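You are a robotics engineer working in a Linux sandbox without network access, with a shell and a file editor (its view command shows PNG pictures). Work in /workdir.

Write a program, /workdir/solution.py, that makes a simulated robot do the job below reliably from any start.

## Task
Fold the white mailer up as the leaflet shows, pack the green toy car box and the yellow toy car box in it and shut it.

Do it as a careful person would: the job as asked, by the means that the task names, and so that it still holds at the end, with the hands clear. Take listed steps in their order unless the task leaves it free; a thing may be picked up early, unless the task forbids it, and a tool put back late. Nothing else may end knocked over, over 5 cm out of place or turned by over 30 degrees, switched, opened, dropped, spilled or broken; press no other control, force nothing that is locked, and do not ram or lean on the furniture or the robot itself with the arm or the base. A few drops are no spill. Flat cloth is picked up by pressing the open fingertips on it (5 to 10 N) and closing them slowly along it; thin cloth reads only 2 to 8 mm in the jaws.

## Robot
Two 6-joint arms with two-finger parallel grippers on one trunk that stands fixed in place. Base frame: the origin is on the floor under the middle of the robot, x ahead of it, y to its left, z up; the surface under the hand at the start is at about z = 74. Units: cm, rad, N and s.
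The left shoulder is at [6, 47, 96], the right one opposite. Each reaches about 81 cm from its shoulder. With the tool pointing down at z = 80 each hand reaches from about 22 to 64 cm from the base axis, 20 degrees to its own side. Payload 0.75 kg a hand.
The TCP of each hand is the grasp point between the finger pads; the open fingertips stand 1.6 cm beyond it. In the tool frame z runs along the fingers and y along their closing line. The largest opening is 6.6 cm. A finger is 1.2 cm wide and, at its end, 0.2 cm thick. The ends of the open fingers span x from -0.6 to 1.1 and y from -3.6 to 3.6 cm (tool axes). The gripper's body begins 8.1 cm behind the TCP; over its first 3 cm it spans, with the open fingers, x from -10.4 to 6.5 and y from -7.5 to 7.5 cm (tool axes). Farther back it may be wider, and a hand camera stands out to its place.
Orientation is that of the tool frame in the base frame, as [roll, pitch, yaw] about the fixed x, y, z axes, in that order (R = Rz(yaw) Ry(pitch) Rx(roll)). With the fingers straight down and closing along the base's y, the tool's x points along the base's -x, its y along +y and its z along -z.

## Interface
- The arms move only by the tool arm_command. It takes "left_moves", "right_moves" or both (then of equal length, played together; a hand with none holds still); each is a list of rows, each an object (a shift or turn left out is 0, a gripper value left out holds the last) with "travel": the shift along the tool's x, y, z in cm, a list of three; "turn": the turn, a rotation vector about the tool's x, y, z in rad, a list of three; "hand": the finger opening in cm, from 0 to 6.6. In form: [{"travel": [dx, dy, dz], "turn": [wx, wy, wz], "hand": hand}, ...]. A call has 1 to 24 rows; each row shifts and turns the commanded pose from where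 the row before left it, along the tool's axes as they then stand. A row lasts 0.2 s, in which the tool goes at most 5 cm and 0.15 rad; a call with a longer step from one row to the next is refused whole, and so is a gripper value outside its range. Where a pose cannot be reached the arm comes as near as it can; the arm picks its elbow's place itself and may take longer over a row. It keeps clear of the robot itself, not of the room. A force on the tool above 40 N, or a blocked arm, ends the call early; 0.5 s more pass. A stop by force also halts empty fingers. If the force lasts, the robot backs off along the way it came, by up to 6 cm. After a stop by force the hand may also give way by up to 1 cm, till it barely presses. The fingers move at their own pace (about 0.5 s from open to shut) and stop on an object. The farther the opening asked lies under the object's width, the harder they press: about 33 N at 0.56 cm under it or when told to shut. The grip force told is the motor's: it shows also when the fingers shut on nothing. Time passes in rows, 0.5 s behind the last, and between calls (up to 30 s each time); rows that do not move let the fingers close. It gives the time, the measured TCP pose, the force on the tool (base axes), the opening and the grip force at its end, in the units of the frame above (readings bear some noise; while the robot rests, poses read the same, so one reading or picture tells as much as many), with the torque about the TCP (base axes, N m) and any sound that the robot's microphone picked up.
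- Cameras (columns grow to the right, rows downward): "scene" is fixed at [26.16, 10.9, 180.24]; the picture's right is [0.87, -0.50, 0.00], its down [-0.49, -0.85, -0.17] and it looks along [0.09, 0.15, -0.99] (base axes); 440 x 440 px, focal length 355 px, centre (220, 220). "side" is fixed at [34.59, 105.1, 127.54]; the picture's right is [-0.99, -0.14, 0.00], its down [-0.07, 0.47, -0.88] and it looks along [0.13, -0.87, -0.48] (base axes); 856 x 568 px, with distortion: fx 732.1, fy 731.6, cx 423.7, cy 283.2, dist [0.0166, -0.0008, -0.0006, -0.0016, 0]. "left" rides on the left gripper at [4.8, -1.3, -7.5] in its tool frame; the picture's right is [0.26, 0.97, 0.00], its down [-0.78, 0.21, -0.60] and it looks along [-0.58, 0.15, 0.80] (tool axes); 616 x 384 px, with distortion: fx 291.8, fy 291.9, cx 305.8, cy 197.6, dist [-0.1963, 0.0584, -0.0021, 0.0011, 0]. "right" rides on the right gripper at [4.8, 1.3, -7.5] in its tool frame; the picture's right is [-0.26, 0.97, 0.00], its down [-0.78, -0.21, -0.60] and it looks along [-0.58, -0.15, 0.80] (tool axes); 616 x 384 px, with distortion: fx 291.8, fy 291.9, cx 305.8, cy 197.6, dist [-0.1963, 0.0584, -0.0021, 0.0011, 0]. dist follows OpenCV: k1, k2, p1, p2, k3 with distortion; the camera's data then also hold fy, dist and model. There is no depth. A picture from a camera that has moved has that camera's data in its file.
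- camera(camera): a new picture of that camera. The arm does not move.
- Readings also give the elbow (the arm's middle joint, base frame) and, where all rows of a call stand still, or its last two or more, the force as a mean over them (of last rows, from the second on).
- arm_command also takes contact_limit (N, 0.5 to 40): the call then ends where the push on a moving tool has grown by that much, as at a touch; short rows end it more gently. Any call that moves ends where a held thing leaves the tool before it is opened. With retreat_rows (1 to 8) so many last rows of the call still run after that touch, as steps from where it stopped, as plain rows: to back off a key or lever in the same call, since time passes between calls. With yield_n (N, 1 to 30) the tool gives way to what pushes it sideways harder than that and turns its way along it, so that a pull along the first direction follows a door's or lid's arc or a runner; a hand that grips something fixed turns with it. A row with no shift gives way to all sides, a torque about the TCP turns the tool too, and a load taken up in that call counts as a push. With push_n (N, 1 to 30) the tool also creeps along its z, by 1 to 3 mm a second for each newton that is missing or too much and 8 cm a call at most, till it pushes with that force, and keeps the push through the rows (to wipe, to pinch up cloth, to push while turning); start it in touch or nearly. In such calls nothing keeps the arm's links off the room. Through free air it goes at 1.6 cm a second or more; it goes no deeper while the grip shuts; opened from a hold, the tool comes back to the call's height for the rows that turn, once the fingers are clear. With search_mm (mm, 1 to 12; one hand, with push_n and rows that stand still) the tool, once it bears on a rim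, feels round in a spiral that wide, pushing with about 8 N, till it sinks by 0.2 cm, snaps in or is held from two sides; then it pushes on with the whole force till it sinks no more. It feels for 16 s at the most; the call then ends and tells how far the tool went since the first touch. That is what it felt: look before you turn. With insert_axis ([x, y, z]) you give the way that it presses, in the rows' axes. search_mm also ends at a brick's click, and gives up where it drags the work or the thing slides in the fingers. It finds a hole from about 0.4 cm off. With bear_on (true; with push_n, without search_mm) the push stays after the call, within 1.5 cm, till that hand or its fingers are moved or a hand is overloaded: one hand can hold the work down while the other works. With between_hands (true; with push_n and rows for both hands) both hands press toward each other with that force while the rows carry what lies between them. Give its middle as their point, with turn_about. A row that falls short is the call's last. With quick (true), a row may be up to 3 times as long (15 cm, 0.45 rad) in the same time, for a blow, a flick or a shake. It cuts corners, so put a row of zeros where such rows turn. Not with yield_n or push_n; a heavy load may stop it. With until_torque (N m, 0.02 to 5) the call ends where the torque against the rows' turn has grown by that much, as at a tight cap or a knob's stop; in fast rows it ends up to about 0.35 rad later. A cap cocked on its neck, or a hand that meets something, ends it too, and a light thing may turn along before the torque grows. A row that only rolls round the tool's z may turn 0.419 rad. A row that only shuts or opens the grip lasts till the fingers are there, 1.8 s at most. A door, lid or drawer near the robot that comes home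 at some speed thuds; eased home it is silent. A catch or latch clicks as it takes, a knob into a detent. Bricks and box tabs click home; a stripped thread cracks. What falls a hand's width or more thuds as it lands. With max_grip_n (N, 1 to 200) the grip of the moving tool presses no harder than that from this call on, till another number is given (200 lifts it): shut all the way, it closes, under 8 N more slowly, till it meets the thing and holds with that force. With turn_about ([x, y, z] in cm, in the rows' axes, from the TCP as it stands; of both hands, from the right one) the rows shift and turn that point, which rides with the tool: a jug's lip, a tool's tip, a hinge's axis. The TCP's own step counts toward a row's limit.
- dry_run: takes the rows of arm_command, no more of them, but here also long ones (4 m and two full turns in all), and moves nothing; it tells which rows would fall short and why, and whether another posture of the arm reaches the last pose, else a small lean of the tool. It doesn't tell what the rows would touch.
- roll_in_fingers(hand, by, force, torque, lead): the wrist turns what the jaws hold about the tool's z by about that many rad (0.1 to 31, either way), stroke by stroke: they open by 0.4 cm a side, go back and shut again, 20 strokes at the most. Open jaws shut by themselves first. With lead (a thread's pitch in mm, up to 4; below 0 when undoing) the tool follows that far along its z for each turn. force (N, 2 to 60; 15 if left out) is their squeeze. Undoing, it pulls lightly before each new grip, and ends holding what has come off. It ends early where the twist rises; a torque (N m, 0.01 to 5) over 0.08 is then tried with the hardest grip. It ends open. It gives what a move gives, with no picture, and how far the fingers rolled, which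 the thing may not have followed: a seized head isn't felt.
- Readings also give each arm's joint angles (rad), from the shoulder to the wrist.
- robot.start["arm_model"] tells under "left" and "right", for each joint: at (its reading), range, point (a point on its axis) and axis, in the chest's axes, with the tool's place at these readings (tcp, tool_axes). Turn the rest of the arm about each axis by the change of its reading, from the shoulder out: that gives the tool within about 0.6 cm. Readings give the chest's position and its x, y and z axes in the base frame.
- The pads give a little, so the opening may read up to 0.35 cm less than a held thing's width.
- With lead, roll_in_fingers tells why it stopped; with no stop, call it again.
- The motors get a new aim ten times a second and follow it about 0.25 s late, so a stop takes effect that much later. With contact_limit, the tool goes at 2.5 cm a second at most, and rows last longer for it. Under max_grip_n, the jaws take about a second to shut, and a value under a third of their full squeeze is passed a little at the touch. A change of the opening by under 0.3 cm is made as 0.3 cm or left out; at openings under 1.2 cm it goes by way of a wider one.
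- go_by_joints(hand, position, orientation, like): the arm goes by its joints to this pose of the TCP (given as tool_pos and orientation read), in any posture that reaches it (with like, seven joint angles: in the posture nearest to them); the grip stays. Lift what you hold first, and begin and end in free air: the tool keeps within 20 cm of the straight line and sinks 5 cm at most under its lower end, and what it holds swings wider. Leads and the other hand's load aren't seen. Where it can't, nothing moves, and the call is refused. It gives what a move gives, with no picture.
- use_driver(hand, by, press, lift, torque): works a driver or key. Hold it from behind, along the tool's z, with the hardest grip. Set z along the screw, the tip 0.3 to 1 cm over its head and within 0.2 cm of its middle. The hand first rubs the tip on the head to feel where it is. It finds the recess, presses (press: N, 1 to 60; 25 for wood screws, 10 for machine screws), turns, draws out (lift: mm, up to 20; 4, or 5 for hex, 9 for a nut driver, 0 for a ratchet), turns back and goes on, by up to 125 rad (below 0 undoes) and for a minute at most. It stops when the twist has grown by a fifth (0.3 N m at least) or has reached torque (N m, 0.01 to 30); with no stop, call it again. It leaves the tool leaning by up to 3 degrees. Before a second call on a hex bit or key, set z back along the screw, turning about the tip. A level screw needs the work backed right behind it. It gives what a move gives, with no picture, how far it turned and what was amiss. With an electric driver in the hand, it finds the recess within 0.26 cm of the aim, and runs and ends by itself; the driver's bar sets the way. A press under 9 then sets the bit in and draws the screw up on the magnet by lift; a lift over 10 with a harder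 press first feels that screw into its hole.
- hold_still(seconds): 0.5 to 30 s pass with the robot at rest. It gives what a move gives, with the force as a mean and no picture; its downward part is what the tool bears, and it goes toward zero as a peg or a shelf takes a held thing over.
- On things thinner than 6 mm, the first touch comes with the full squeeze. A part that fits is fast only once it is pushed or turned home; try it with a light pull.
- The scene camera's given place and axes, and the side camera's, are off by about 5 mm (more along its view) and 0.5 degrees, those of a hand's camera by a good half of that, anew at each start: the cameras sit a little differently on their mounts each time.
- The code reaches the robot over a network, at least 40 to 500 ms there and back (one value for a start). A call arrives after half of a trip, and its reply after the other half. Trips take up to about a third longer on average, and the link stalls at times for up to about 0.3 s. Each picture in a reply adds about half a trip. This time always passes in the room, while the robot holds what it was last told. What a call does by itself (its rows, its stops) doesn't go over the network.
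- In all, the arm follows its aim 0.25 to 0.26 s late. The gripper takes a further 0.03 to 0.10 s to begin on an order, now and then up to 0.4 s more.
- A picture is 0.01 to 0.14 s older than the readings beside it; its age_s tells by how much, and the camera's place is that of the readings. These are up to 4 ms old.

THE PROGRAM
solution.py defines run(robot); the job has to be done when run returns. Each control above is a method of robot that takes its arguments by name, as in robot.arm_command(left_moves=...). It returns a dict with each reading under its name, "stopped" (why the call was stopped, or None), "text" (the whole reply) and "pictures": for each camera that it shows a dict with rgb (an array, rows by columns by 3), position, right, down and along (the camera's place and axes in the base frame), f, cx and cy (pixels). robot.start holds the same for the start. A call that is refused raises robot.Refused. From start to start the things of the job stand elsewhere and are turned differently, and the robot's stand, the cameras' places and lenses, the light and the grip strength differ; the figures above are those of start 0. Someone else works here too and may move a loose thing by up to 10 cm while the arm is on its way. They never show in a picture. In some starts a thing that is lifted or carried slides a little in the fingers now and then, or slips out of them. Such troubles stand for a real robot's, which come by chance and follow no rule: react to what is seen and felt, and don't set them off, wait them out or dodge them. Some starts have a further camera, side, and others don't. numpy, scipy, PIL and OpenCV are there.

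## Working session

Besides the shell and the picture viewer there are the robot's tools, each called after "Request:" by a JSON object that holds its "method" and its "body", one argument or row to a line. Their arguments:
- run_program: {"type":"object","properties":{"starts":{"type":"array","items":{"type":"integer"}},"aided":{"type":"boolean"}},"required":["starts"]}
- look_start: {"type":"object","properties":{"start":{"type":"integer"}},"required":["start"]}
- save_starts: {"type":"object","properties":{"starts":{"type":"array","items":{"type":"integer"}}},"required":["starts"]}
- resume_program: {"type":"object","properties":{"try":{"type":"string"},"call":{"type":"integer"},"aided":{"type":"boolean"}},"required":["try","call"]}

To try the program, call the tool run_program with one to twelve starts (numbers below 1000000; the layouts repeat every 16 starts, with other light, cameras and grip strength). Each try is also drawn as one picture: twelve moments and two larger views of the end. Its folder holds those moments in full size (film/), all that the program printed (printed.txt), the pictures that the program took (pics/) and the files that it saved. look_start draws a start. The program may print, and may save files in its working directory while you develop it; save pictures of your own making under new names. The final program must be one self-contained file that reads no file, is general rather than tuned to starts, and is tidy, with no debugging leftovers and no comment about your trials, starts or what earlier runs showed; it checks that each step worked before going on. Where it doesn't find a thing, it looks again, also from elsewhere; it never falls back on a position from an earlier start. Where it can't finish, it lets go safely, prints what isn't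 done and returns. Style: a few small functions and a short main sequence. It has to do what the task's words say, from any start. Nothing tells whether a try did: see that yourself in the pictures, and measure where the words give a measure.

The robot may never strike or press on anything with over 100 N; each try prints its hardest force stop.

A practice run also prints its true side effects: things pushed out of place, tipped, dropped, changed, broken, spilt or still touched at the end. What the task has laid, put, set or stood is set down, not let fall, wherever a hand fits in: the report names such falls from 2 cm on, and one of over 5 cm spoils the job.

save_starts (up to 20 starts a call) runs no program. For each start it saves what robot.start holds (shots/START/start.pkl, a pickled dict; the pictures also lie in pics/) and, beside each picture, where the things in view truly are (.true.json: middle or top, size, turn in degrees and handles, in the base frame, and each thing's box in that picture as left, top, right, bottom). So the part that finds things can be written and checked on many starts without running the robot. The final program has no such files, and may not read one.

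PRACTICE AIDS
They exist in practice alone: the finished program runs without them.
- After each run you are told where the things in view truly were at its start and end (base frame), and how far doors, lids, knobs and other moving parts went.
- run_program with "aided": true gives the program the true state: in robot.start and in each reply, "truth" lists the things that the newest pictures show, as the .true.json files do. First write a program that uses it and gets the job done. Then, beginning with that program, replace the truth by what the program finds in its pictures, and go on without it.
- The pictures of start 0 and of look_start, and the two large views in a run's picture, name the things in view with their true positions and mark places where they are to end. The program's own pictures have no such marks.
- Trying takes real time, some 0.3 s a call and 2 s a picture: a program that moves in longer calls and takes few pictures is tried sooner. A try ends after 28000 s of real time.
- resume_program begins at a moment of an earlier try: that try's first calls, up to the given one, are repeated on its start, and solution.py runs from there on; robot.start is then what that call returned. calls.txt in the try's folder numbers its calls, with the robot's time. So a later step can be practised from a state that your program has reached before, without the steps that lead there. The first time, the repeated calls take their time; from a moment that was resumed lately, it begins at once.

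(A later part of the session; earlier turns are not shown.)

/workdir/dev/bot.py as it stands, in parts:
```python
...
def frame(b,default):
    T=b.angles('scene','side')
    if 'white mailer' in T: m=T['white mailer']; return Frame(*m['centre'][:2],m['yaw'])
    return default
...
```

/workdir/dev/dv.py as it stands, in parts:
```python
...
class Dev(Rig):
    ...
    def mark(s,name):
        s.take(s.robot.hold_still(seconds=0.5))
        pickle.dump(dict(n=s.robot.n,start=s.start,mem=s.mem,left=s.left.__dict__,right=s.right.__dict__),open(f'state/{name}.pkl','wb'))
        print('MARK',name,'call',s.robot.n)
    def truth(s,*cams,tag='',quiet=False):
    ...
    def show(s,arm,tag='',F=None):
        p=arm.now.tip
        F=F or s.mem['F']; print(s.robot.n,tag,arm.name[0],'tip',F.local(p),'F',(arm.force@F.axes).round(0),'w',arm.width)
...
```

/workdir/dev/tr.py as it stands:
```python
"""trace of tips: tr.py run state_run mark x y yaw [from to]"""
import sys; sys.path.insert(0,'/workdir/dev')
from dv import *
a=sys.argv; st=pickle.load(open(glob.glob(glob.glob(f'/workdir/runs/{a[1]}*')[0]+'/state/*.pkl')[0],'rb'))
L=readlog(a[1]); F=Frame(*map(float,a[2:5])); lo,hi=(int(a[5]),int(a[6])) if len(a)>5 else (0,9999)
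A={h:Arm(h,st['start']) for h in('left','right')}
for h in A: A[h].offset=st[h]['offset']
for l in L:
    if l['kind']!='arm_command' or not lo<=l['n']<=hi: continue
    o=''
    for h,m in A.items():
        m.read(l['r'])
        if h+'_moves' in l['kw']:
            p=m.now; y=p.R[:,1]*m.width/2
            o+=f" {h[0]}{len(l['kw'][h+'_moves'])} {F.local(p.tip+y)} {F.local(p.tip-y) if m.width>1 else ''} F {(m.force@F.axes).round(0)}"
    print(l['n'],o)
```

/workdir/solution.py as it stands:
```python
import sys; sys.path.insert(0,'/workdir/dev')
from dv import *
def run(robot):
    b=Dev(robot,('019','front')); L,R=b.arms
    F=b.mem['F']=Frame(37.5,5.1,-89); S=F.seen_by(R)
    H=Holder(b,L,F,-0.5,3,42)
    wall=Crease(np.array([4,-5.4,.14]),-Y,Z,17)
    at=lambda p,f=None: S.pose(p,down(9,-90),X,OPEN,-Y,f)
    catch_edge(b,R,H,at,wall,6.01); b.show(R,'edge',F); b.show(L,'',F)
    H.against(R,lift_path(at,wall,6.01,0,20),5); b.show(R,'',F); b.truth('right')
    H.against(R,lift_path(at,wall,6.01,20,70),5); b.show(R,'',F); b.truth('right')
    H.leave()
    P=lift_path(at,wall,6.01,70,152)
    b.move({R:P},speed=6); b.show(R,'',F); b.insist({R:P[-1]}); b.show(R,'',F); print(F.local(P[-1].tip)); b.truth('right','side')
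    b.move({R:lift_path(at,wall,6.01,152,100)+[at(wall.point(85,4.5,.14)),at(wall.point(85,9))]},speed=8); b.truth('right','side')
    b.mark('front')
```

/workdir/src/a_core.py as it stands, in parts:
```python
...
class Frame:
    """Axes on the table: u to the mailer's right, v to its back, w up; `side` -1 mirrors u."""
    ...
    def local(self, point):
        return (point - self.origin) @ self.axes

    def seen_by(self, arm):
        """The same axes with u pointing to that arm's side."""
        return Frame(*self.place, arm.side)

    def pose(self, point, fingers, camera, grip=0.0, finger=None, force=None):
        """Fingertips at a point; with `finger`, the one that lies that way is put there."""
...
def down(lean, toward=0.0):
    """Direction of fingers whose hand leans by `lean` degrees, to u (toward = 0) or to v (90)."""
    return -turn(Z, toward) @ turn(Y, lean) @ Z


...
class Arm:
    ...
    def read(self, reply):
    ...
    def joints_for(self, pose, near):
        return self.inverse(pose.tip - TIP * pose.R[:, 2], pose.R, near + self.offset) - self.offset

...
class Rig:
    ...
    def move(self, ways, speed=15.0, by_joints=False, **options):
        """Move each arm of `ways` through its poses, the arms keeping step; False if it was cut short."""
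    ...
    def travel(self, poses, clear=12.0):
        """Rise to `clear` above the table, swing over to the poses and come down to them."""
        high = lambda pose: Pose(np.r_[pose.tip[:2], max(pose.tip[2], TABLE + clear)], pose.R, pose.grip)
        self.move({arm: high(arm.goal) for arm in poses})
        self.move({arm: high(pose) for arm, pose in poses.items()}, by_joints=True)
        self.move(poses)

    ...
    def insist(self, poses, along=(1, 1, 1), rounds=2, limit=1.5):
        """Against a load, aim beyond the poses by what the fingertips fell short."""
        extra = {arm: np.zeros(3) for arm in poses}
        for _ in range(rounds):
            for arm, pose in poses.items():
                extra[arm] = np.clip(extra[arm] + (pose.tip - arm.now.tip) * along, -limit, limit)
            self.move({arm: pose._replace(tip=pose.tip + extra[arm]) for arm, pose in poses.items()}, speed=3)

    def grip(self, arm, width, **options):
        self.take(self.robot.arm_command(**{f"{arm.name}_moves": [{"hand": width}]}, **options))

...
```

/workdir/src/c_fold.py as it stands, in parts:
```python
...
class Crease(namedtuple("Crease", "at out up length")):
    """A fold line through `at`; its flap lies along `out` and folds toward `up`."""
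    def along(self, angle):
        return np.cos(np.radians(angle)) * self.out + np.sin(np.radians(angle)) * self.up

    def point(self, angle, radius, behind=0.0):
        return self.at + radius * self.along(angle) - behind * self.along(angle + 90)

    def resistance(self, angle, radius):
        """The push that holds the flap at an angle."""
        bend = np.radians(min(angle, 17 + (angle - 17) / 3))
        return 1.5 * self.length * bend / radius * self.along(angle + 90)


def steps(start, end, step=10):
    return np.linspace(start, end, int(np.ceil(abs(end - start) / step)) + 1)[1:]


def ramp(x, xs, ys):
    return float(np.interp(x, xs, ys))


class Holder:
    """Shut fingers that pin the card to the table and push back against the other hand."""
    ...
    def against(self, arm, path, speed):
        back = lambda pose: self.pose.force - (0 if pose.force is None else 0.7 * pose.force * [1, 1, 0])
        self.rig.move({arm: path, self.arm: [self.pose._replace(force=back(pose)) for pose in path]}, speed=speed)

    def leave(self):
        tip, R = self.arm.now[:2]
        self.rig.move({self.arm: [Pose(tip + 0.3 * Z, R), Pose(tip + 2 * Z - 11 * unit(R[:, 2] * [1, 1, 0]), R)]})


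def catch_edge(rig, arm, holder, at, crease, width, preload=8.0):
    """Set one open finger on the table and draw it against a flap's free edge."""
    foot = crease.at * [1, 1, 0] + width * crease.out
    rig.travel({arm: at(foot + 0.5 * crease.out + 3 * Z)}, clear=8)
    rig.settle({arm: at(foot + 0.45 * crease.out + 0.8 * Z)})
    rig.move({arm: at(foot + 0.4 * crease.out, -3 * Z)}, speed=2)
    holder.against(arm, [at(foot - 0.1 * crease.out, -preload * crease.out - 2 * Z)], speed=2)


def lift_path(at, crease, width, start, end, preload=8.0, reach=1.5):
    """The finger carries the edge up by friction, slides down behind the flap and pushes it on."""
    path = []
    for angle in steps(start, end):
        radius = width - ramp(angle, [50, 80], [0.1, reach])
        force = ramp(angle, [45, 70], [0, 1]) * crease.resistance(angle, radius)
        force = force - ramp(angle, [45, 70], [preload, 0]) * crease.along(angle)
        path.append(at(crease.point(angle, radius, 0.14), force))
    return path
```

```bash
cd /workdir; python3 - <<'E'
s=open('src/c_fold.py').read()
i=s.index('def catch_edge'); j=s.index('def lift_path')
s=s[:i]+'''def catch_edge(rig, arm, holder, side, at, crease, width, preload=8.0):
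    """Set one open finger on the table and draw it against a flap's free edge; gives the crease as felt."""
    foot = crease.at * [1, 1, 0] + width * crease.out
    felt = lambda: side.local(arm.now.tip) - side.local(at(foot).tip)
    rig.travel({arm: at(foot + 0.9 * crease.out + 3 * Z)}, clear=8)
    rig.move({arm: at(foot + 0.9 * crease.out + 0.8 * Z)}, speed=5)
    rig.move({arm: at(foot + 0.9 * crease.out, -4 * Z)}, speed=2)
    floor = felt()[2] * Z
    print('floor', felt())
    holder.against(arm, [at(foot + floor + (1 - t) * 0.9 * crease.out, -t * preload * crease.out - 2.5 * Z)
                         for t in np.linspace(0.2, 1, 5)], speed=3)
    print('edge', felt())
    return crease._replace(at=crease.at + floor + (felt() @ crease.out) * crease.out)


'''+s[j:]
open('src/c_fold.py','w').write(s)
E
sed -i 's/    catch_edge(b,R,H,at/    wall=catch_edge(b,R,H,S,at/' solution.py
python3 dev/mock.py | grep -i 'mock\|fail\|error'
```

```text
mock done 69 calls 77 rows
```

Request:
{"method": "resume_program", "body": {
  "try": "019_start14",
  "call": 45,
  "aided": true
}}

```text
start 14: the program ran to its end; ended at 101 s after 24 calls; force stops 0; side effects: none; picture: runs/022_start14/film.png
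truly, at the start (base frame, cm): white mailer middle [32.3, 14.4, 74.1], turned -96.0 degrees; green toy car box middle [49.6, 42.4, 74.9], turned -28.0 degrees; white mailer inside top [32.7, 14.4, 74.3], turned -96.0 degrees; yellow toy car box middle [38.9, -11.4, 74.9], turned 20.0 degrees; white mailer right inner wall middle [30.2, -4.1, 74.1], turned to 0.0 degrees (shut 90.0, open 0.0); white mailer right wall top middle [30.6, -0.8, 74.1], turned to 0.0 degrees (shut 90.0, open 0.0); white mailer right back ear middle [39.3, 2.7, 74.1], turned to 0.0 degrees (shut 90.0, open 0.0); white mailer right outer wall middle [31.0, 2.6, 74.1], turned to -0.0 degrees (shut 90.0, open 0.0); white mailer right lid wing middle [47.8, 2.7, 74.1], turned to 0.0 degrees (shut 90.0, open 0.0); white mailer right front ear middle [22.8, 4.6, 74.1], turned to -0.0 degrees (shut 90.0, open 0.0); white mailer back wall middle [40.7, 13.5, 74.1], turned to -0.0 degrees (shut 90.0, open 0.0); white mailer lid middle [48.9, 12.6, 74.1], turned to -0.0 degrees (shut 90.0, open 0.0); white mailer front wall middle [23.9, 15.4, 74.1], turned to 0.0 degrees (shut 90.0, open 0.0); white mailer left inner wall middle [34.4, 32.9, 74.1], turned to 0.0 degrees (shut 90.0, open 0.0); white mailer left wall top middle [34.0, 29.6, 74.1], turned to 0.0 degrees (shut 90.0, open 0.0); white mailer left back ear middle [41.8, 24.3, 74.1], turned to 0.0 degrees (shut 90.0, open 0.0)
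truly, at the end (base frame, cm): white mailer middle [37.3, 5.3, 74.1], turned -88.0 degrees; green toy car box middle [49.6, 42.4, 74.9], turned -28.0 degrees; white mailer inside top [37.7, 5.4, 74.3], turned -88.0 degrees; yellow toy car box middle [27.0, -24.1, 74.9], turned 0.0 degrees; white mailer left outer wall middle [36.9, 17.2, 74.2], turned to 0.1 degrees (shut 90.0, open 0.0); white mailer left back ear middle [45.2, 16.5, 74.2], turned to 0.1 degrees (shut 90.0, open 0.0); white mailer left wall top middle [36.7, 20.6, 74.2], turned to 0.2 degrees (shut 90.0, open 0.0); white mailer left inner wall middle [36.6, 23.9, 74.2], turned to 0.0 degrees (shut 90.0, open 0.0); white mailer left front ear middle [28.7, 15.9, 74.6], turned to 0.0 degrees (shut 90.0, open 0.0); white mailer front wall middle [29.0, 5.0, 74.7], turned to 9.9 degrees (shut 90.0, open 0.0); white mailer back wall middle [45.8, 5.7, 74.1], turned to -0.0 degrees (shut 90.0, open 0.0); white mailer right front ear middle [29.5, -5.8, 74.6], turned to 0.0 degrees (shut 90.0, open 0.0); white mailer left lid wing middle [53.7, 15.9, 74.2], turned to 0.0 degrees (shut 90.0, open 0.0); white mailer right outer wall middle [37.8, -6.5, 74.2], turned to 0.0 degrees (shut 90.0, open 0.0); white mailer right wall top middle [38.0, -9.9, 74.2], turned to 0.1 degrees (shut 90.0, open 0.0); white mailer right back ear middle [46.1, -5.2, 74.2], turned to 0.1 degrees (shut 90.0, open 0.0)
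truly, parts that move: white mailer right inner wall turns from 90 (shut) to 0 (open) degrees: 0 at the start, 0 to 0 on the way, -0 at the end; white mailer right wall top turns from 90 (shut) to 0 (open) degrees: 0 at the start, 0 to 0.1 on the way, 0.1 at the end; white mailer right back ear turns from 90 (shut) to 0 (open) degrees: 0 at the start, 0 to 0.1 on the way, 0.1 at the end; white mailer right outer wall turns from 90 (shut) to 0 (open) degrees: -0 at the start, -0 to 0.1 on the way, 0 at the end; white mailer right lid wing turns from 90 (shut) to 0 (open) degrees: 0 at the start, 0 to 0 on the way, 0 at the end; white mailer right front ear turns from 90 (shut) to 0 (open) degrees: -0 at the start, -0 to -0 on the way, 0 at the end; white mailer back wall turns from 90 (shut) to 0 (open) degrees: -0 at the start, -0 to -0 on the way, -0 at the end; white mailer lid turns from 90 (shut) to 0 (open) degrees: -0 at the start, -0 to -0 on the way, -0 at the end
floor [-0.01 -0.88 -0.09]
edge [-0.04 -0.42 -0.05]
55 edge r tip [ 3.96 -8.57  0.47] F [ 11. -16.   7.] w 6.6
55  l tip [0.35 3.01 0.23] F [-1.  5. 21.] w 0.0
56  r tip [ 3.99 -8.45  1.82] F [-1. -8. -7.] w 6.6
57  T [37.4, 5.3, 74.1] -88.0  fw:12
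58  r tip [ 4.33 -3.13  5.67] F [ 9. -5.  2.] w 6.6
59  T [37.4, 5.3, 74.1] -88.0  fw:10
61  r tip [4.78 2.28 2.36] F [ 8. -6.  1.] w 6.6
63  r tip [3.75 1.45 3.11] F [-7.  5. -3.] w 6.6
[4.   1.35 2.81]
65  T [37.3, 5.3, 74.1] -88.0  fw:10
68  T [37.3, 5.3, 74.1] -88.0  fw:10
MARK front call 69
```

```bash
cd /workdir
python3 - <<'E'
s=open('src/c_fold.py').read()
j=s.index('def lift_path')
s=s[:j]+'''def flick_path(at, crease, width, preload=8.0):
    """The fingertip carries the edge up by friction and lets it go."""
    path = [at(crease.point(a, width - 0.1, 0.1), -preload * crease.along(a)) for a in (12, 30, 48, 62)]
    return path + [at(crease.point(62, width + 1)), at(crease.point(35, width + 1.2))]


def push_path(at, crease, width, start, end, reach=1.5):
    """The finger gets in behind a flap that stands off a little and pushes it on."""
    path = []
    for angle in steps(start, end):
        radius = width - ramp(angle, [0, 50], [0.1, reach])
        force = crease.resistance(angle, radius) - ramp(angle, [10, 50], [5, 0]) * crease.along(angle)
        path.append(at(crease.point(angle, radius, 0.14), force))
    return path
'''
open('src/c_fold.py','w').write(s)
E
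cat > solution.py <<'E'
import sys; sys.path.insert(0,'/workdir/dev')
from dv import *
def run(robot):
    b=Dev(robot,('022','front')); L,R=b.arms
    F=b.mem['F']=Frame(37.3,5.3,-88); S=F.seen_by(R)
    H=Holder(b,L,F,-0.5,3,42)
    wall=Crease(np.array([4,-5.7,.1]),-Y,Z,17)
    at=lambda p,f=None: S.pose(p,down(9,-90),X,OPEN,-Y,f)
    b.travel({R:at(wall.point(20,7.3))},clear=6); b.move({R:at(wall.point(1,6.9))},speed=5); b.show(R)
    H.against(R,[at(wall.point(1,6.0),4*Y)]+push_path(at,wall,6.01,0,70),5); b.show(R,'',F); b.truth('right')
    H.leave()
    P=push_path(at,wall,6.01,70,152)
    b.move({R:P},speed=6); b.show(R,'',F); b.insist({R:P[-1]}); b.show(R,'',F); print(F.local(P[-1].tip)); b.truth('right','side')
    b.move({R:push_path(at,wall,6.01,152,100)+[at(wall.point(85,4.5,.14)),at(wall.point(85,9))]},speed=8); b.truth('right','side')
    b.mark('front')
E
python3 dev/mock.py | grep -i 'mock\|fail\|error'
```

```text
mock done 89 calls 67 rows
```

Request:
{"method": "resume_program", "body": {
  "try": "022_start14",
  "call": 69,
  "aided": true
}}

```text
start 14: the program ran to its end; ended at 127 s after 20 calls; force stops 0; side effects: sunflower wheel leaflet was pushed out of place; picture: runs/023_start14/film.png
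truly, at the start (base frame, cm): white mailer middle [32.3, 14.4, 74.1], turned -96.0 degrees; green toy car box middle [49.6, 42.4, 74.9], turned -28.0 degrees; white mailer inside top [32.7, 14.4, 74.3], turned -96.0 degrees; yellow toy car box middle [38.9, -11.4, 74.9], turned 20.0 degrees; white mailer right inner wall middle [30.2, -4.1, 74.1], turned to 0.0 degrees (shut 90.0, open 0.0); white mailer right wall top middle [30.6, -0.8, 74.1], turned to 0.0 degrees (shut 90.0, open 0.0); white mailer right back ear middle [39.3, 2.7, 74.1], turned to 0.0 degrees (shut 90.0, open 0.0); white mailer right outer wall middle [31.0, 2.6, 74.1], turned to -0.0 degrees (shut 90.0, open 0.0); white mailer right lid wing middle [47.8, 2.7, 74.1], turned to 0.0 degrees (shut 90.0, open 0.0); white mailer right front ear middle [22.8, 4.6, 74.1], turned to -0.0 degrees (shut 90.0, open 0.0); white mailer back wall middle [40.7, 13.5, 74.1], turned to -0.0 degrees (shut 90.0, open 0.0); white mailer lid middle [48.9, 12.6, 74.1], turned to -0.0 degrees (shut 90.0, open 0.0); white mailer front wall middle [23.9, 15.4, 74.1], turned to 0.0 degrees (shut 90.0, open 0.0); white mailer left inner wall middle [34.4, 32.9, 74.1], turned to 0.0 degrees (shut 90.0, open 0.0); white mailer left wall top middle [34.0, 29.6, 74.1], turned to 0.0 degrees (shut 90.0, open 0.0); white mailer left back ear middle [41.8, 24.3, 74.1], turned to 0.0 degrees (shut 90.0, open 0.0)
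truly, at the end (base frame, cm): white mailer middle [46.1, 6.1, 74.2], turned -79.0 degrees; green toy car box middle [49.6, 42.4, 74.9], turned -28.0 degrees; white mailer inside top [46.5, 6.2, 74.3], turned -79.0 degrees; yellow toy car box middle [27.0, -24.1, 74.9], turned 0.0 degrees; white mailer left front ear middle [36.4, 15.4, 75.8], turned to 0.0 degrees (shut 90.0, open 0.0); white mailer left outer wall middle [43.9, 17.8, 74.2], turned to 0.0 degrees (shut 90.0, open 0.0); white mailer left wall top middle [43.3, 21.2, 74.2], turned to 0.2 degrees (shut 90.0, open 0.0); white mailer left inner wall middle [42.7, 24.4, 74.2], turned to -0.0 degrees (shut 90.0, open 0.0); white mailer front wall middle [38.3, 4.7, 75.8], turned to 34.0 degrees (shut 90.0, open 0.0); white mailer left back ear middle [52.3, 18.4, 74.2], turned to 0.1 degrees (shut 90.0, open 0.0); white mailer right front ear middle [40.4, -6.0, 75.8], turned to 0.0 degrees (shut 90.0, open 0.0); white mailer back wall middle [54.4, 7.7, 74.1], turned to 0.0 degrees (shut 90.0, open 0.0); white mailer right outer wall middle [48.3, -5.6, 74.2], turned to 0.0 degrees (shut 90.0, open 0.0); white mailer left lid wing middle [60.8, 19.0, 74.2], turned to 0.0 degrees (shut 90.0, open 0.0); white mailer right wall top middle [48.9, -8.9, 74.2], turned to 0.1 degrees (shut 90.0, open 0.0); white mailer right inner wall middle [49.5, -12.2, 74.2], turned to 0.0 degrees (shut 90.0, open 0.0)
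truly, parts that move: white mailer right inner wall turns from 90 (shut) to 0 (open) degrees: 0 at the start, 0 to 0 on the way, 0 at the end; white mailer right wall top turns from 90 (shut) to 0 (open) degrees: 0 at the start, 0 to 0.1 on the way, 0.1 at the end; white mailer right back ear turns from 90 (shut) to 0 (open) degrees: 0 at the start, 0 to 0.1 on the way, 0.1 at the end; white mailer right outer wall turns from 90 (shut) to 0 (open) degrees: -0 at the start, -0 to 0.1 on the way, 0 at the end; white mailer right lid wing turns from 90 (shut) to 0 (open) degrees: 0 at the start, 0 to 0 on the way, 0 at the end; white mailer right front ear turns from 90 (shut) to 0 (open) degrees: -0 at the start, -0 to -0 on the way, 0 at the end; white mailer back wall turns from 90 (shut) to 0 (open) degrees: -0 at the start, -0 to 2.8 on the way, 0 at the end; white mailer lid turns from 90 (shut) to 0 (open) degrees: -0 at the start, -0 to -0 on the way, -0 at the end
77  r tip [ 4.14 -9.39  0.58] F [ 4. -1.  2.] w 6.6
78  r tip [ 3.34 -4.35  5.37] F [ 7. -9.  3.] w 6.6
79  T [37.6, 5.4, 74.1] -88.0  fw:69
81  r tip [4.36 2.1  2.5 ] F [ 9. -6.  2.] w 6.6
83  r tip [3.91 1.46 2.76] F [ 9. -5.  1.] w 6.6
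[4.   1.48 2.86]
85  T [46.1, 6.2, 74.2] -80.0  fw:34
88  T [46.1, 6.1, 74.2] -79.0  fw:34
MARK front call 89
```

```bash
cd /workdir
python3 - <<'E'
s=open('src/c_fold.py').read()
j=s.index('def flick_path')
s=s[:j]+'''def flick(rig, arm, holder, at, crease, width, preload=8.0):
    """Carry the caught edge up by friction and let it go, so that the flap stands off the table."""
    path = [at(crease.point(a, width - 0.1, 0.1), -preload * crease.along(a)) for a in (12, 30, 48, 62)]
    holder.against(arm, path, speed=12)
    holder.against(arm, [at(crease.point(62, width + 0.5)), at(crease.point(35, width + 1.5))], speed=8)


def push_path(at, crease, width, start, end, reach=1.5):
    """The finger gets in behind a flap that stands off the table and pushes it on."""
    path = []
    for angle in steps(start, end):
        radius = width - ramp(angle, [0, 50], [0.1, reach])
        force = crease.resistance(angle, radius) - ramp(angle, [10, 50], [4, 0]) * crease.along(angle)
        path.append(at(crease.point(angle, radius, 0.14), force, angle))
    return path


def fold_front_wall(rig, frame, angle=152):
    arm, width = rig.right, 6.01
    side = frame.seen_by(arm)
    holder = Holder(rig, rig.left, frame, -0.5, 4, 42)
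    at = lambda point, force=None, a=0: side.pose(point, down(ramp(a, [30, 120], [9, 24]), -90), X, OPEN, -Y, force)
    wall = catch_edge(rig, arm, holder, side, at, Crease(np.array([4, -5.4, 0.14]), -Y, Z, 17), width)
    flick(rig, arm, holder, at, wall, width)
    rig.truth('right')
    rig.move({arm: [at(wall.point(15, width + 1.2)), at(wall.point(3, width + 0.9))]}, speed=6)
    path = push_path(at, wall, width, 0, angle)
    holder.against(arm, [at(wall.point(3, width), 3 * Y)] + path, speed=6)
    rig.insist({arm: path[-1]})
    rig.truth('right')
    holder.against(arm, push_path(at, wall, width, angle, 110) + [at(wall.point(80, r), a=100) for r in (4.5, 9)], speed=8)
    holder.leave()
'''
open('src/c_fold.py','w').write(s)
E
cat > solution.py <<'E'
import sys; sys.path.insert(0,'/workdir/dev')
from dv import *
def run(robot):
    b=Dev(robot,('019','front')); L,R=b.arms
    F=b.mem['F']=Frame(37.5,5.1,-89)
    fold_front_wall(b,F); b.truth('right','side')
    b.mark('front')
E
python3 dev/mock.py | grep -i 'mock\|fail\|error'
```

```text
mock done 68 calls 85 rows
```

Request:
{"method": "resume_program", "body": {
  "try": "019_start14",
  "call": 45,
  "aided": true
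}}

```text
start 14: the program ran to its end; ended at 103 s after 23 calls; force stops 0; side effects: none; picture: runs/024_start14/film.png
truly, at the start (base frame, cm): white mailer middle [32.3, 14.4, 74.1], turned -96.0 degrees; green toy car box middle [49.6, 42.4, 74.9], turned -28.0 degrees; white mailer inside top [32.7, 14.4, 74.3], turned -96.0 degrees; yellow toy car box middle [38.9, -11.4, 74.9], turned 20.0 degrees; white mailer right inner wall middle [30.2, -4.1, 74.1], turned to 0.0 degrees (shut 90.0, open 0.0); white mailer right wall top middle [30.6, -0.8, 74.1], turned to 0.0 degrees (shut 90.0, open 0.0); white mailer right back ear middle [39.3, 2.7, 74.1], turned to 0.0 degrees (shut 90.0, open 0.0); white mailer right outer wall middle [31.0, 2.6, 74.1], turned to -0.0 degrees (shut 90.0, open 0.0); white mailer right lid wing middle [47.8, 2.7, 74.1], turned to 0.0 degrees (shut 90.0, open 0.0); white mailer right front ear middle [22.8, 4.6, 74.1], turned to -0.0 degrees (shut 90.0, open 0.0); white mailer back wall middle [40.7, 13.5, 74.1], turned to -0.0 degrees (shut 90.0, open 0.0); white mailer lid middle [48.9, 12.6, 74.1], turned to -0.0 degrees (shut 90.0, open 0.0); white mailer front wall middle [23.9, 15.4, 74.1], turned to 0.0 degrees (shut 90.0, open 0.0); white mailer left inner wall middle [34.4, 32.9, 74.1], turned to 0.0 degrees (shut 90.0, open 0.0); white mailer left wall top middle [34.0, 29.6, 74.1], turned to 0.0 degrees (shut 90.0, open 0.0); white mailer left back ear middle [41.8, 24.3, 74.1], turned to 0.0 degrees (shut 90.0, open 0.0)
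truly, at the end (base frame, cm): white mailer middle [37.4, 5.2, 74.1], turned -88.0 degrees; green toy car box middle [49.6, 42.4, 74.9], turned -28.0 degrees; white mailer inside top [37.8, 5.3, 74.3], turned -88.0 degrees; yellow toy car box middle [27.0, -24.1, 74.9], turned 0.0 degrees; white mailer left back ear middle [45.3, 16.5, 74.2], turned to 0.1 degrees (shut 90.0, open 0.0); white mailer left outer wall middle [36.9, 17.1, 74.2], turned to 0.0 degrees (shut 90.0, open 0.0); white mailer left wall top middle [36.8, 20.5, 74.2], turned to 0.2 degrees (shut 90.0, open 0.0); white mailer left inner wall middle [36.6, 23.8, 74.2], turned to 0.0 degrees (shut 90.0, open 0.0); white mailer front wall middle [31.5, 5.0, 77.1], turned to 80.5 degrees (shut 90.0, open 0.0); white mailer left front ear middle [30.6, 15.8, 76.9], turned to -11.5 degrees (shut 90.0, open 0.0); white mailer right front ear middle [31.6, -5.8, 76.9], turned to -11.5 degrees (shut 90.0, open 0.0); white mailer back wall middle [45.9, 5.6, 74.1], turned to -0.0 degrees (shut 90.0, open 0.0); white mailer left lid wing middle [53.8, 15.9, 74.2], turned to 0.0 degrees (shut 90.0, open 0.0); white mailer right outer wall middle [38.0, -6.6, 74.2], turned to 0.0 degrees (shut 90.0, open 0.0); white mailer right wall top middle [38.1, -10.0, 74.2], turned to 0.1 degrees (shut 90.0, open 0.0); white mailer lid middle [54.2, 6.0, 74.2], turned to 0.0 degrees (shut 90.0, open 0.0)
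truly, parts that move: white mailer right inner wall turns from 90 (shut) to 0 (open) degrees: 0 at the start, 0 to 0 on the way, 0 at the end; white mailer right wall top turns from 90 (shut) to 0 (open) degrees: 0 at the start, 0 to 0.1 on the way, 0.1 at the end; white mailer right back ear turns from 90 (shut) to 0 (open) degrees: 0 at the start, 0 to 0.1 on the way, 0.1 at the end; white mailer right outer wall turns from 90 (shut) to 0 (open) degrees: -0 at the start, -0 to 0.1 on the way, 0 at the end; white mailer right lid wing turns from 90 (shut) to 0 (open) degrees: 0 at the start, 0 to 0 on the way, 0 at the end; white mailer right front ear turns from 90 (shut) to 0 (open) degrees: -0 at the start, -27.9 to -0 on the way, -11.5 at the end; white mailer back wall turns from 90 (shut) to 0 (open) degrees: -0 at the start, -0 to -0 on the way, -0 at the end; white mailer lid turns from 90 (shut) to 0 (open) degrees: -0 at the start, -0 to -0 on the way, 0 at the end
floor [ 0.17 -0.96 -0.09]
edge [ 0.07 -0.41 -0.06]
58  T [37.4, 5.3, 74.1] -88.0  fw:16
63  T [37.4, 5.3, 74.1] -88.0  fw:146 lfe:-28 rfe:-28
67  T [37.4, 5.2, 74.1] -88.0  fw:80 lfe:-12 rfe:-12
MARK front call 68
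```

```bash
cd /workdir
cat >> src/c_fold.py <<'E'


def fold_back_wall(rig, frame, angle=153):
    """Raise the back wall by its ear, which is flicked up and taken between the jaws."""
    arm = rig.right
    side = frame.seen_by(arm)
    holder = Holder(rig, rig.left, frame, 2, -2.3, 42, push=25, camera=Y)
    at = lambda point, force=None: side.pose(point, down(15), -Y, OPEN, X, force)
    ear = catch_edge(rig, arm, holder, side, at, Crease(np.array([8.49, 8.4, 0.14]), X, Z, 5.6), 4.91, 6.5)
    flick(rig, arm, holder, at, ear, 4.91, 6.5)
    rig.truth('right')
    wall = Crease(np.array([ear.at[0], 5.4, ear.at[2]]), Y, Z, 17)

    def handle(a, grip=0.0, shift=0 * X, force=None):
        bend, slant = ramp(a, [0, 45, 90, 120, 150], [50, 36, 5, -22, -38]), ramp(a, [0, 45, 90, 120, 150], [0, 24, 35, 30, 14])
        flap = Crease(wall.point(a, 3.8), X, wall.along(a + 90), 5.6)
        fingers = -np.cos(np.radians(slant)) * flap.along(bend) - np.sin(np.radians(slant)) * wall.along(a)
        return side.pose(flap.point(bend, 1.7, 0.14) + shift, fingers, -wall.along(a), grip, flap.along(bend - 90), force)

    def turned(start, end):
        press = lambda a: ramp(a, [0, 60, 90, 120, 150], [2, 6, 15, 10, 2])
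        return [handle(a, force=wall.resistance(a, 3.8) - press(a) * wall.along(a)) for a in steps(start, end)]

    rig.move({arm: [handle(0, 4, 4.6 * X + Z), handle(0, 4, 4.2 * X - 0.9 * Z)]}, speed=8)
    holder.against(arm, [handle(0, 4, 1.8 * X - 0.9 * Z), handle(0, 4), handle(0, 1.3)], speed=4)
    rig.show(arm); rig.truth('right')
    rig.grip(arm, 0, max_grip_n=20)
    holder.against(arm, turned(0, 50), speed=5)
    rig.show(arm); rig.truth('right')
    holder.against(arm, turned(50, 92), speed=5)
    rig.show(arm); rig.truth('right','side')
    holder.leave()
    rig.truth('right','side')
    path = turned(92, angle)
    rig.move({arm: path}, speed=5)
    rig.show(arm); rig.truth('right')
    rig.insist({arm: path[-1]})
    rig.show(arm); print(frame.local(path[-1].tip)); rig.truth('right','side')
    rig.move({arm: [handle(a) for a in steps(angle, 95)]}, speed=6)
    rig.grip(arm, 2.5, max_grip_n=200)
    rig.move({arm: [handle(95, 2.5, 6 * X + 2 * Z)]})
E
sed -i "s/^    rig.truth('right')$/    rig.truth('right')/" src/c_fold.py
cat > solution.py <<'E'
import sys; sys.path.insert(0,'/workdir/dev')
from dv import *
def run(robot):
    b=Dev(robot,('024','front')); L,R=b.arms
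    F=b.mem['F']=Frame(37.4,5.2,-88)
    fold_back_wall(b,F); b.truth('right','side')
    b.mark('back')
E
python3 dev/mock.py | grep -i 'mock\|fail\|error'
```

```text
Traceback (most recent call last):
  File "/workdir/dev/mock.py", line 80, in <module>
    ns={}; exec(src,ns); ns['run'](M); print('mock done',M.n,'calls',M.rows,'rows')
                         ~~~~~~~~~^^^
  File "<string>", line 6, in run
  File "/workdir/src/c_fold.py", line 131, in fold_back_wall
    rig.move({arm: path}, speed=5)
    ~~~~~~~~^^^^^^^^^^^^^^^^^^^^^^
  File "/workdir/src/a_core.py", line 227, in move
    tracks[arm] += self.leg(arm, tracks[arm][-1], a, b, count, by_joints)
                   ~~~~~~~~^^^^^^^^^^^^^^^^^^^^^^^^^^^^^^^^^^^^^^^^^^^^^^
  File "/workdir/src/a_core.py", line 250, in leg
    raise Failure(f"the {arm.name} arm cannot reach {b.tip.round()} {q.round(2)}")
dv.Failure: the right arm cannot reach [41. -5. 77.] [ 0.59  0.77  1.68  1.46  0.75 -3.04]
```

```bash
cd /workdir; cat > /tmp/a.py <<'E'
import sys; sys.path.insert(0,'/workdir/dev')
from dv import *
st=pickle.load(open('/workdir/shots/14/start.pkl','rb')); R=Arm('right',st)
S=Frame(37.4,5.2,-90); wall=Crease(np.array([8.49,5.4,.14]),Y,Z,17)
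q=POSTURE
for a,bend,slant in [(0,50,0),(45,36,24),(90,5,35),(105,-10,33),(120,-22,30),(135,-30,22),(150,-38,14),(120,-30,15),(135,-40,5),(150,-50,0),(150,-30,40),(150,-45,30),(135,-25,45)]:
    flap = Crease(wall.point(a, 3.8), X, wall.along(a + 90), 5.6)
    f = -np.cos(np.radians(slant)) * flap.along(bend) - np.sin(np.radians(slant)) * wall.along(a)
    p=S.pose(flap.point(bend,1.7),f,-wall.along(a)); q=R.joints_for(p,q); print(a,bend,slant,q,-f)
E
python3 /tmp/a.py
```

```text
0 50 0 [ 0.62  0.86  1.4   0.98  0.69 -0.11] [0.64 0.   0.77]
45 36 24 [ 0.62  0.75  1.64  1.42  0.59 -1.14] [ 0.74 -0.09  0.67]
90 5 35 [ 0.61  0.74  1.75  1.68  0.69 -2.32] [ 0.82 -0.07  0.57]
105 -10 33 [ 0.59  0.76  1.72  1.59  0.76 -2.61] [ 0.83 -0.    0.56]
120 -22 30 [ 0.6   0.75  1.7   1.51  0.75 -2.85] [0.8  0.03 0.6 ]
135 -30 22 [ 0.6   0.76  1.7   1.49  0.77 -3.12] [0.8  0.06 0.59]
150 -38 14 [ 0.62  0.76  1.68  1.39  0.75 -3.26] [0.76 0.09 0.64]
120 -30 15 [ 0.52  0.92  1.45  1.34  1.1  -2.78] [0.84 0.29 0.47]
135 -40 5 [ 0.54  0.96  1.33  1.18  1.18 -2.88] [0.76 0.39 0.51]
150 -50 0 [ 0.6   0.91  1.31  0.98  1.12 -2.9 ] [0.64 0.38 0.66]
150 -30 40 [ 0.82  0.64  1.96  2.57  0.35 -4.2 ] [ 0.66 -0.37  0.65]
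150 -45 30 [ 0.75  0.65  1.76  1.2   0.4  -3.04] [ 0.61 -0.13  0.78]
135 -25 45 [ 0.78  0.62  1.88  1.98  0.28 -3.41] [ 0.64 -0.29  0.71]
```

```bash
cd /workdir; sed -i 's/bend, slant = ramp(a, \[0, 45, 90, 120, 150\].*/bend, slant = (ramp(a, [0, 45, 90, 120, 153], ys) for ys in ([50, 36, 4, -27, -50], [0, 22, 35, 21, -3]))/' src/c_fold.py; python3 dev/mock.py | grep -i 'mock\|fail\|error'
```

```text
mock done 106 calls 163 rows
```

Request:
{"method": "resume_program", "body": {
  "try": "024_start14",
  "call": 68,
  "aided": true
}}

```text
start 14: the program ran to its end; ended at 160 s after 38 calls; force stops 0; side effects: none; picture: runs/025_start14/film.png
truly, at the start (base frame, cm): white mailer middle [32.3, 14.4, 74.1], turned -96.0 degrees; green toy car box middle [49.6, 42.4, 74.9], turned -28.0 degrees; white mailer inside top [32.7, 14.4, 74.3], turned -96.0 degrees; yellow toy car box middle [38.9, -11.4, 74.9], turned 20.0 degrees; white mailer right inner wall middle [30.2, -4.1, 74.1], turned to 0.0 degrees (shut 90.0, open 0.0); white mailer right wall top middle [30.6, -0.8, 74.1], turned to 0.0 degrees (shut 90.0, open 0.0); white mailer right back ear middle [39.3, 2.7, 74.1], turned to 0.0 degrees (shut 90.0, open 0.0); white mailer right outer wall middle [31.0, 2.6, 74.1], turned to -0.0 degrees (shut 90.0, open 0.0); white mailer right lid wing middle [47.8, 2.7, 74.1], turned to 0.0 degrees (shut 90.0, open 0.0); white mailer right front ear middle [22.8, 4.6, 74.1], turned to -0.0 degrees (shut 90.0, open 0.0); white mailer back wall middle [40.7, 13.5, 74.1], turned to -0.0 degrees (shut 90.0, open 0.0); white mailer lid middle [48.9, 12.6, 74.1], turned to -0.0 degrees (shut 90.0, open 0.0); white mailer front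 wall middle [23.9, 15.4, 74.1], turned to 0.0 degrees (shut 90.0, open 0.0); white mailer left inner wall middle [34.4, 32.9, 74.1], turned to 0.0 degrees (shut 90.0, open 0.0); white mailer left wall top middle [34.0, 29.6, 74.1], turned to 0.0 degrees (shut 90.0, open 0.0); white mailer left back ear middle [41.8, 24.3, 74.1], turned to 0.0 degrees (shut 90.0, open 0.0)
truly, at the end (base frame, cm): white mailer middle [33.9, 3.2, 74.2], turned -75.0 degrees; green toy car box middle [49.6, 42.4, 74.9], turned -28.0 degrees; white mailer inside top [34.3, 3.3, 74.3], turned -75.0 degrees; yellow toy car box middle [27.0, -24.1, 74.9], turned 0.0 degrees; white mailer left back ear middle [37.3, 15.3, 76.9], turned to 0.1 degrees (shut 90.0, open 0.0); white mailer left wall top middle [29.9, 17.9, 74.2], turned to 0.6 degrees (shut 90.0, open 0.0); white mailer left inner wall middle [29.0, 21.1, 74.3], turned to 0.4 degrees (shut 90.0, open 0.0); white mailer left outer wall middle [30.8, 14.7, 74.2], turned to 0.4 degrees (shut 90.0, open 0.0); white mailer right back ear middle [42.9, -5.7, 76.9], turned to 3.1 degrees (shut 90.0, open 0.0); white mailer right inner wall middle [38.8, -14.8, 74.2], turned to -0.0 degrees (shut 90.0, open 0.0); white mailer right wall top middle [38.0, -11.6, 74.2], turned to 0.1 degrees (shut 90.0, open 0.0); white mailer right outer wall middle [37.1, -8.3, 74.1], turned to -0.0 degrees (shut 90.0, open 0.0); white mailer right lid wing middle [45.6, -4.0, 84.8], turned to 0.0 degrees (shut 90.0, open 0.0); white mailer left lid wing middle [40.4, 15.2, 84.8], turned to 0.0 degrees (shut 90.0, open 0.0); white mailer left front ear middle [25.0, 12.0, 77.0], turned to -8.5 degrees (shut 90.0, open 0.0); white mailer right front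 ear middle [30.6, -9.0, 76.9], turned to -11.5 degrees (shut 90.0, open 0.0)
truly, parts that move: white mailer right inner wall turns from 90 (shut) to 0 (open) degrees: 0 at the start, 0 to 0 on the way, -0 at the end; white mailer right wall top turns from 90 (shut) to 0 (open) degrees: 0 at the start, 0 to 0.1 on the way, 0.1 at the end; white mailer right back ear turns from 90 (shut) to 0 (open) degrees: 0 at the start, -27.8 to 48.9 on the way, 3.1 at the end; white mailer right outer wall turns from 90 (shut) to 0 (open) degrees: -0 at the start, -0 to 0.6 on the way, -0 at the end; white mailer right lid wing turns from 90 (shut) to 0 (open) degrees: 0 at the start, 0 to 0 on the way, 0 at the end; white mailer right front ear turns from 90 (shut) to 0 (open) degrees: -0 at the start, -27.9 to -0 on the way, -11.5 at the end; white mailer back wall turns from 90 (shut) to 0 (open) degrees: -0 at the start, -0 to 131.1 on the way, 73 at the end; white mailer lid turns from 90 (shut) to 0 (open) degrees: -0 at the start, -0 to 0.2 on the way, 0.2 at the end
floor [ 1.12 -0.13  0.03]
edge [ 0.04 -0.04  0.08]
82  T [37.5, 5.2, 74.1] -87.0  fw:80 lfe:-12 rbe:5 rfe:-12
84  r tip [9.6  8.99 1.58] F [-0.  2.  2.] w 1.35
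85  T [37.6, 5.3, 74.1] -86.0  fw:80 lfe:-12 rbe:40
87  r tip [10.48  6.45  3.33] F [-2. 10. -5.] w 0.29
88  T [37.4, 5.1, 74.1] -88.0  bw:44 fw:80 lfe:-12 rbe:34 rfe:-12
89  r tip [10.48  4.93  3.33] F [-4. 10.  2.] w 0.23
91  T [37.5, 5.0, 74.1] -88.0  bw:93 fw:80 lfe:-12 rbe:3 rfe:-12
94  T [36.9, 4.9, 74.2] -87.0  lfe:-12 rbe:2 rfe:-12
95  r tip [9.51 3.24 3.07] F [ 4. -1. 10.] w 0.23
96  T [31.9, 1.7, 74.2] -55.0  bw:131 lwt:1 rbe:-27 rfe:-12 row:1
98  r tip [9.45 3.33 3.12] F [  2. -10.  10.] w 0.21
[9.52 2.65 3.13]
100  T [31.1, 1.7, 74.2] -53.0  bw:130 fw:80 lwt:1 rbe:-28 rfe:-12 row:1
105  T [33.9, 3.2, 74.2] -75.0  lfe:-8 lwt:1 rbe:3 rfe:-12
MARK back call 106
```

```bash
cd /workdir
python3 - <<'E'
s=open('src/c_fold.py').read()
j=s.index('def fold_back_wall')
s=s[:j]+'''def fold_back_wall(rig, frame, angle=153):
    """Raise the back wall by its ear, which is flicked up and taken between the jaws."""
    arm = rig.right
    side = frame.seen_by(arm)
    holder = Holder(rig, rig.left, frame, 1, 8.4, 40)
    at = lambda point, force=None: side.pose(point, down(15), -Y, OPEN, X, force)
    ear = catch_edge(rig, arm, holder, side, at, Crease(np.array([8.49, 8.4, 0.14]), X, Z, 5.6), 4.91, 9)
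    flick(rig, arm, holder, at, ear, 4.91, 9)
    rig.truth('right')
    wall = Crease(np.array([ear.at[0], 5.4, ear.at[2]]), Y, Z, 17)

    def handle(a, grip=0.0, shift=0 * X, force=None):
        bend, slant = (ramp(a, [0, 45, 90, 120, 153], ys) for ys in ([50, 36, 4, -27, -50], [0, 22, 33, 21, -3]))
        flap = Crease(wall.point(a, 4.2), X, wall.along(a + 90), 5.6)
        fingers = -np.cos(np.radians(slant)) * flap.along(bend) - np.sin(np.radians(slant)) * wall.along(a)
        return side.pose(flap.point(bend, 1.7, 0.14) + shift, fingers, -wall.along(a), grip, flap.along(bend - 90), force)

    def turned(start, end, press):
        force = lambda a: wall.resistance(a, 4.2) - ramp(a, [50, 90, 120, 153], press) * wall.along(a)
        return [handle(a, force=force(a)) for a in steps(start, end)]

    rig.move({arm: [handle(0, 4, 4.6 * X + Z - 0.8 * Y), handle(0, 4, 4.4 * X - 1.1 * Z - 0.8 * Y)]}, speed=8)
    holder.against(arm, [handle(0, 4, 1.8 * X - 1.1 * Z - 0.6 * Y), handle(0, 4), handle(0, 1.3)], speed=4)
    rig.show(arm); rig.truth('right')
    rig.grip(arm, 0, max_grip_n=25)
    holder.leave()
    holder = Holder(rig, rig.left, frame, 2, -2.3, 42, push=25, camera=Y)
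    holder.against(arm, turned(0, 85, [2, 2, 2, 2]) + [handle(a) for a in steps(85, 45)], speed=6)
    rig.show(arm); rig.truth('right')
    holder.leave()
    holder = Holder(rig, rig.left, frame, 12, -1, 42, push=25)
    rig.truth('right')
    rig.mark('b45')
    path = turned(45, angle, [3, 12, 9, 2])
    holder.against(arm, path, speed=6)
    rig.show(arm); rig.truth('right')
    rig.insist({arm: path[-1]})
    rig.show(arm); print(frame.local(path[-1].tip)); rig.truth('right','side')
    holder.against(arm, [handle(a) for a in steps(angle, 88)], speed=6)
    rig.grip(arm, 2.5, max_grip_n=200)
    rig.move({arm: [handle(88, 2.5, 6 * X + 2 * Z)]})
    holder.leave()
'''
open('src/c_fold.py','w').write(s)
E
python3 dev/mock.py | grep -i 'mock\|fail\|error'
```

```text
mock done 116 calls 265 rows
```

Request:
{"method": "resume_program", "body": {
  "try": "024_start14",
  "call": 68,
  "aided": true
}}

```text
start 14: the program ran to its end; ended at 188 s after 48 calls; force stops 0; side effects: none; picture: runs/026_start14/film.png
truly, at the start (base frame, cm): white mailer middle [32.3, 14.4, 74.1], turned -96.0 degrees; green toy car box middle [49.6, 42.4, 74.9], turned -28.0 degrees; white mailer inside top [32.7, 14.4, 74.3], turned -96.0 degrees; yellow toy car box middle [38.9, -11.4, 74.9], turned 20.0 degrees; white mailer right inner wall middle [30.2, -4.1, 74.1], turned to 0.0 degrees (shut 90.0, open 0.0); white mailer right wall top middle [30.6, -0.8, 74.1], turned to 0.0 degrees (shut 90.0, open 0.0); white mailer right back ear middle [39.3, 2.7, 74.1], turned to 0.0 degrees (shut 90.0, open 0.0); white mailer right outer wall middle [31.0, 2.6, 74.1], turned to -0.0 degrees (shut 90.0, open 0.0); white mailer right lid wing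 middle [47.8, 2.7, 74.1], turned to 0.0 degrees (shut 90.0, open 0.0); white mailer right front ear middle [22.8, 4.6, 74.1], turned to -0.0 degrees (shut 90.0, open 0.0); white mailer back wall middle [40.7, 13.5, 74.1], turned to -0.0 degrees (shut 90.0, open 0.0); white mailer lid middle [48.9, 12.6, 74.1], turned to -0.0 degrees (shut 90.0, open 0.0); white mailer front wall middle [23.9, 15.4, 74.1], turned to 0.0 degrees (shut 90.0, open 0.0); white mailer left inner wall middle [34.4, 32.9, 74.1], turned to 0.0 degrees (shut 90.0, open 0.0); white mailer left wall top middle [34.0, 29.6, 74.1], turned to 0.0 degrees (shut 90.0, open 0.0); white mailer left back ear middle [41.8, 24.3, 74.1], turned to 0.0 degrees (shut 90.0, open 0.0)
truly, at the end (base frame, cm): white mailer middle [37.9, 5.3, 74.1], turned -89.0 degrees; green toy car box middle [49.6, 42.4, 74.9], turned -28.0 degrees; white mailer inside top [38.3, 5.3, 74.3], turned -89.0 degrees; yellow toy car box middle [27.0, -24.1, 74.9], turned 0.0 degrees; white mailer left inner wall middle [37.5, 23.9, 74.2], turned to 0.0 degrees (shut 90.0, open 0.0); white mailer right inner wall middle [38.4, -13.3, 74.2], turned to -0.0 degrees (shut 90.0, open 0.0); white mailer right wall top middle [38.3, -10.0, 74.2], turned to 0.1 degrees (shut 90.0, open 0.0); white mailer right back ear middle [44.6, -5.4, 76.9], turned to -8.8 degrees (shut 90.0, open 0.0); white mailer left wall top middle [37.6, 20.6, 74.2], turned to 0.4 degrees (shut 90.0, open 0.0); white mailer right outer wall middle [38.2, -6.6, 74.2], turned to 0.1 degrees (shut 90.0, open 0.0); white mailer right lid wing middle [46.3, -4.4, 85.2], turned to 0.1 degrees (shut 90.0, open 0.0); white mailer left outer wall middle [37.7, 17.2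, 74.1], turned to -0.0 degrees (shut 90.0, open 0.0); white mailer right front ear middle [31.8, -5.6, 76.9], turned to -11.5 degrees (shut 90.0, open 0.0); white mailer left front ear middle [31.3, 16.0, 76.9], turned to -11.5 degrees (shut 90.0, open 0.0); white mailer left back ear middle [43.9, 16.3, 76.9], turned to -4.1 degrees (shut 90.0, open 0.0); white mailer back wall middle [44.1, 5.5, 77.1], turned to 76.6 degrees (shut 90.0, open 0.0)
truly, parts that move: white mailer right inner wall turns from 90 (shut) to 0 (open) degrees: 0 at the start, 0 to 0 on the way, -0 at the end; white mailer right wall top turns from 90 (shut) to 0 (open) degrees: 0 at the start, 0 to 0.1 on the way, 0.1 at the end; white mailer right back ear turns from 90 (shut) to 0 (open) degrees: 0 at the start, -47.5 to 52.1 on the way, -8.8 at the end; white mailer right outer wall turns from 90 (shut) to 0 (open) degrees: -0 at the start, -0 to 0.1 on the way, 0.1 at the end; white mailer right lid wing turns from 90 (shut) to 0 (open) degrees: 0 at the start, 0 to 0.1 on the way, 0.1 at the end; white mailer right front ear turns from 90 (shut) to 0 (open) degrees: -0 at the start, -11.5 to -0 on the way, -11.5 at the end; white mailer back wall turns from 90 (shut) to 0 (open) degrees: -0 at the start, -0 to 127.3 on the way, 76.6 at the end; white mailer lid turns from 90 (shut) to 0 (open) degrees: -0 at the start, -0 to 0.2 on the way, 0.1 at the end
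floor [ 0.92 -0.07  0.06]
edge [-0.01 -0.25  0.06]
81  T [37.5, 5.2, 74.2] -87.0  fw:80 rbe:24 rfe:-12
83  r tip [9.53 9.33 1.66] F [-0.  1.  3.] w 1.33
84  T [37.5, 5.2, 74.2] -87.0  fw:80 rbe:44
93  r tip [10.1   7.17  3.74] F [ 5. -6. -1.] w 0.18
94  T [37.6, 5.1, 74.1] -88.0  bw:45 fw:80 lfe:-12 rbe:36
101  T [37.9, 5.4, 74.3] -88.0 1 bw:46 lfe:-12 low:1 rbe:35
MARK b45 call 102
104  r tip [9.95 3.44 3.9 ] F [ 4. -1. 11.] w 0.57
105  T [37.8, 5.3, 74.1] -89.0  bw:127 lfe:-12 llw:-23 rbe:-46
107  r tip [9.64 2.63 3.43] F [ 7. -1. 15.] w 0.31
[9.46 2.29 3.35]
109  T [37.8, 5.3, 74.1] -89.0  lbe:-15 lfe:-12 llw:-8 rbe:-48 rfe:-12
115  T [37.9, 5.3, 74.1] -89.0  bw:77 lbe:-4 lfe:-12 rbe:-9 rfe:-12
MARK back call 116
```

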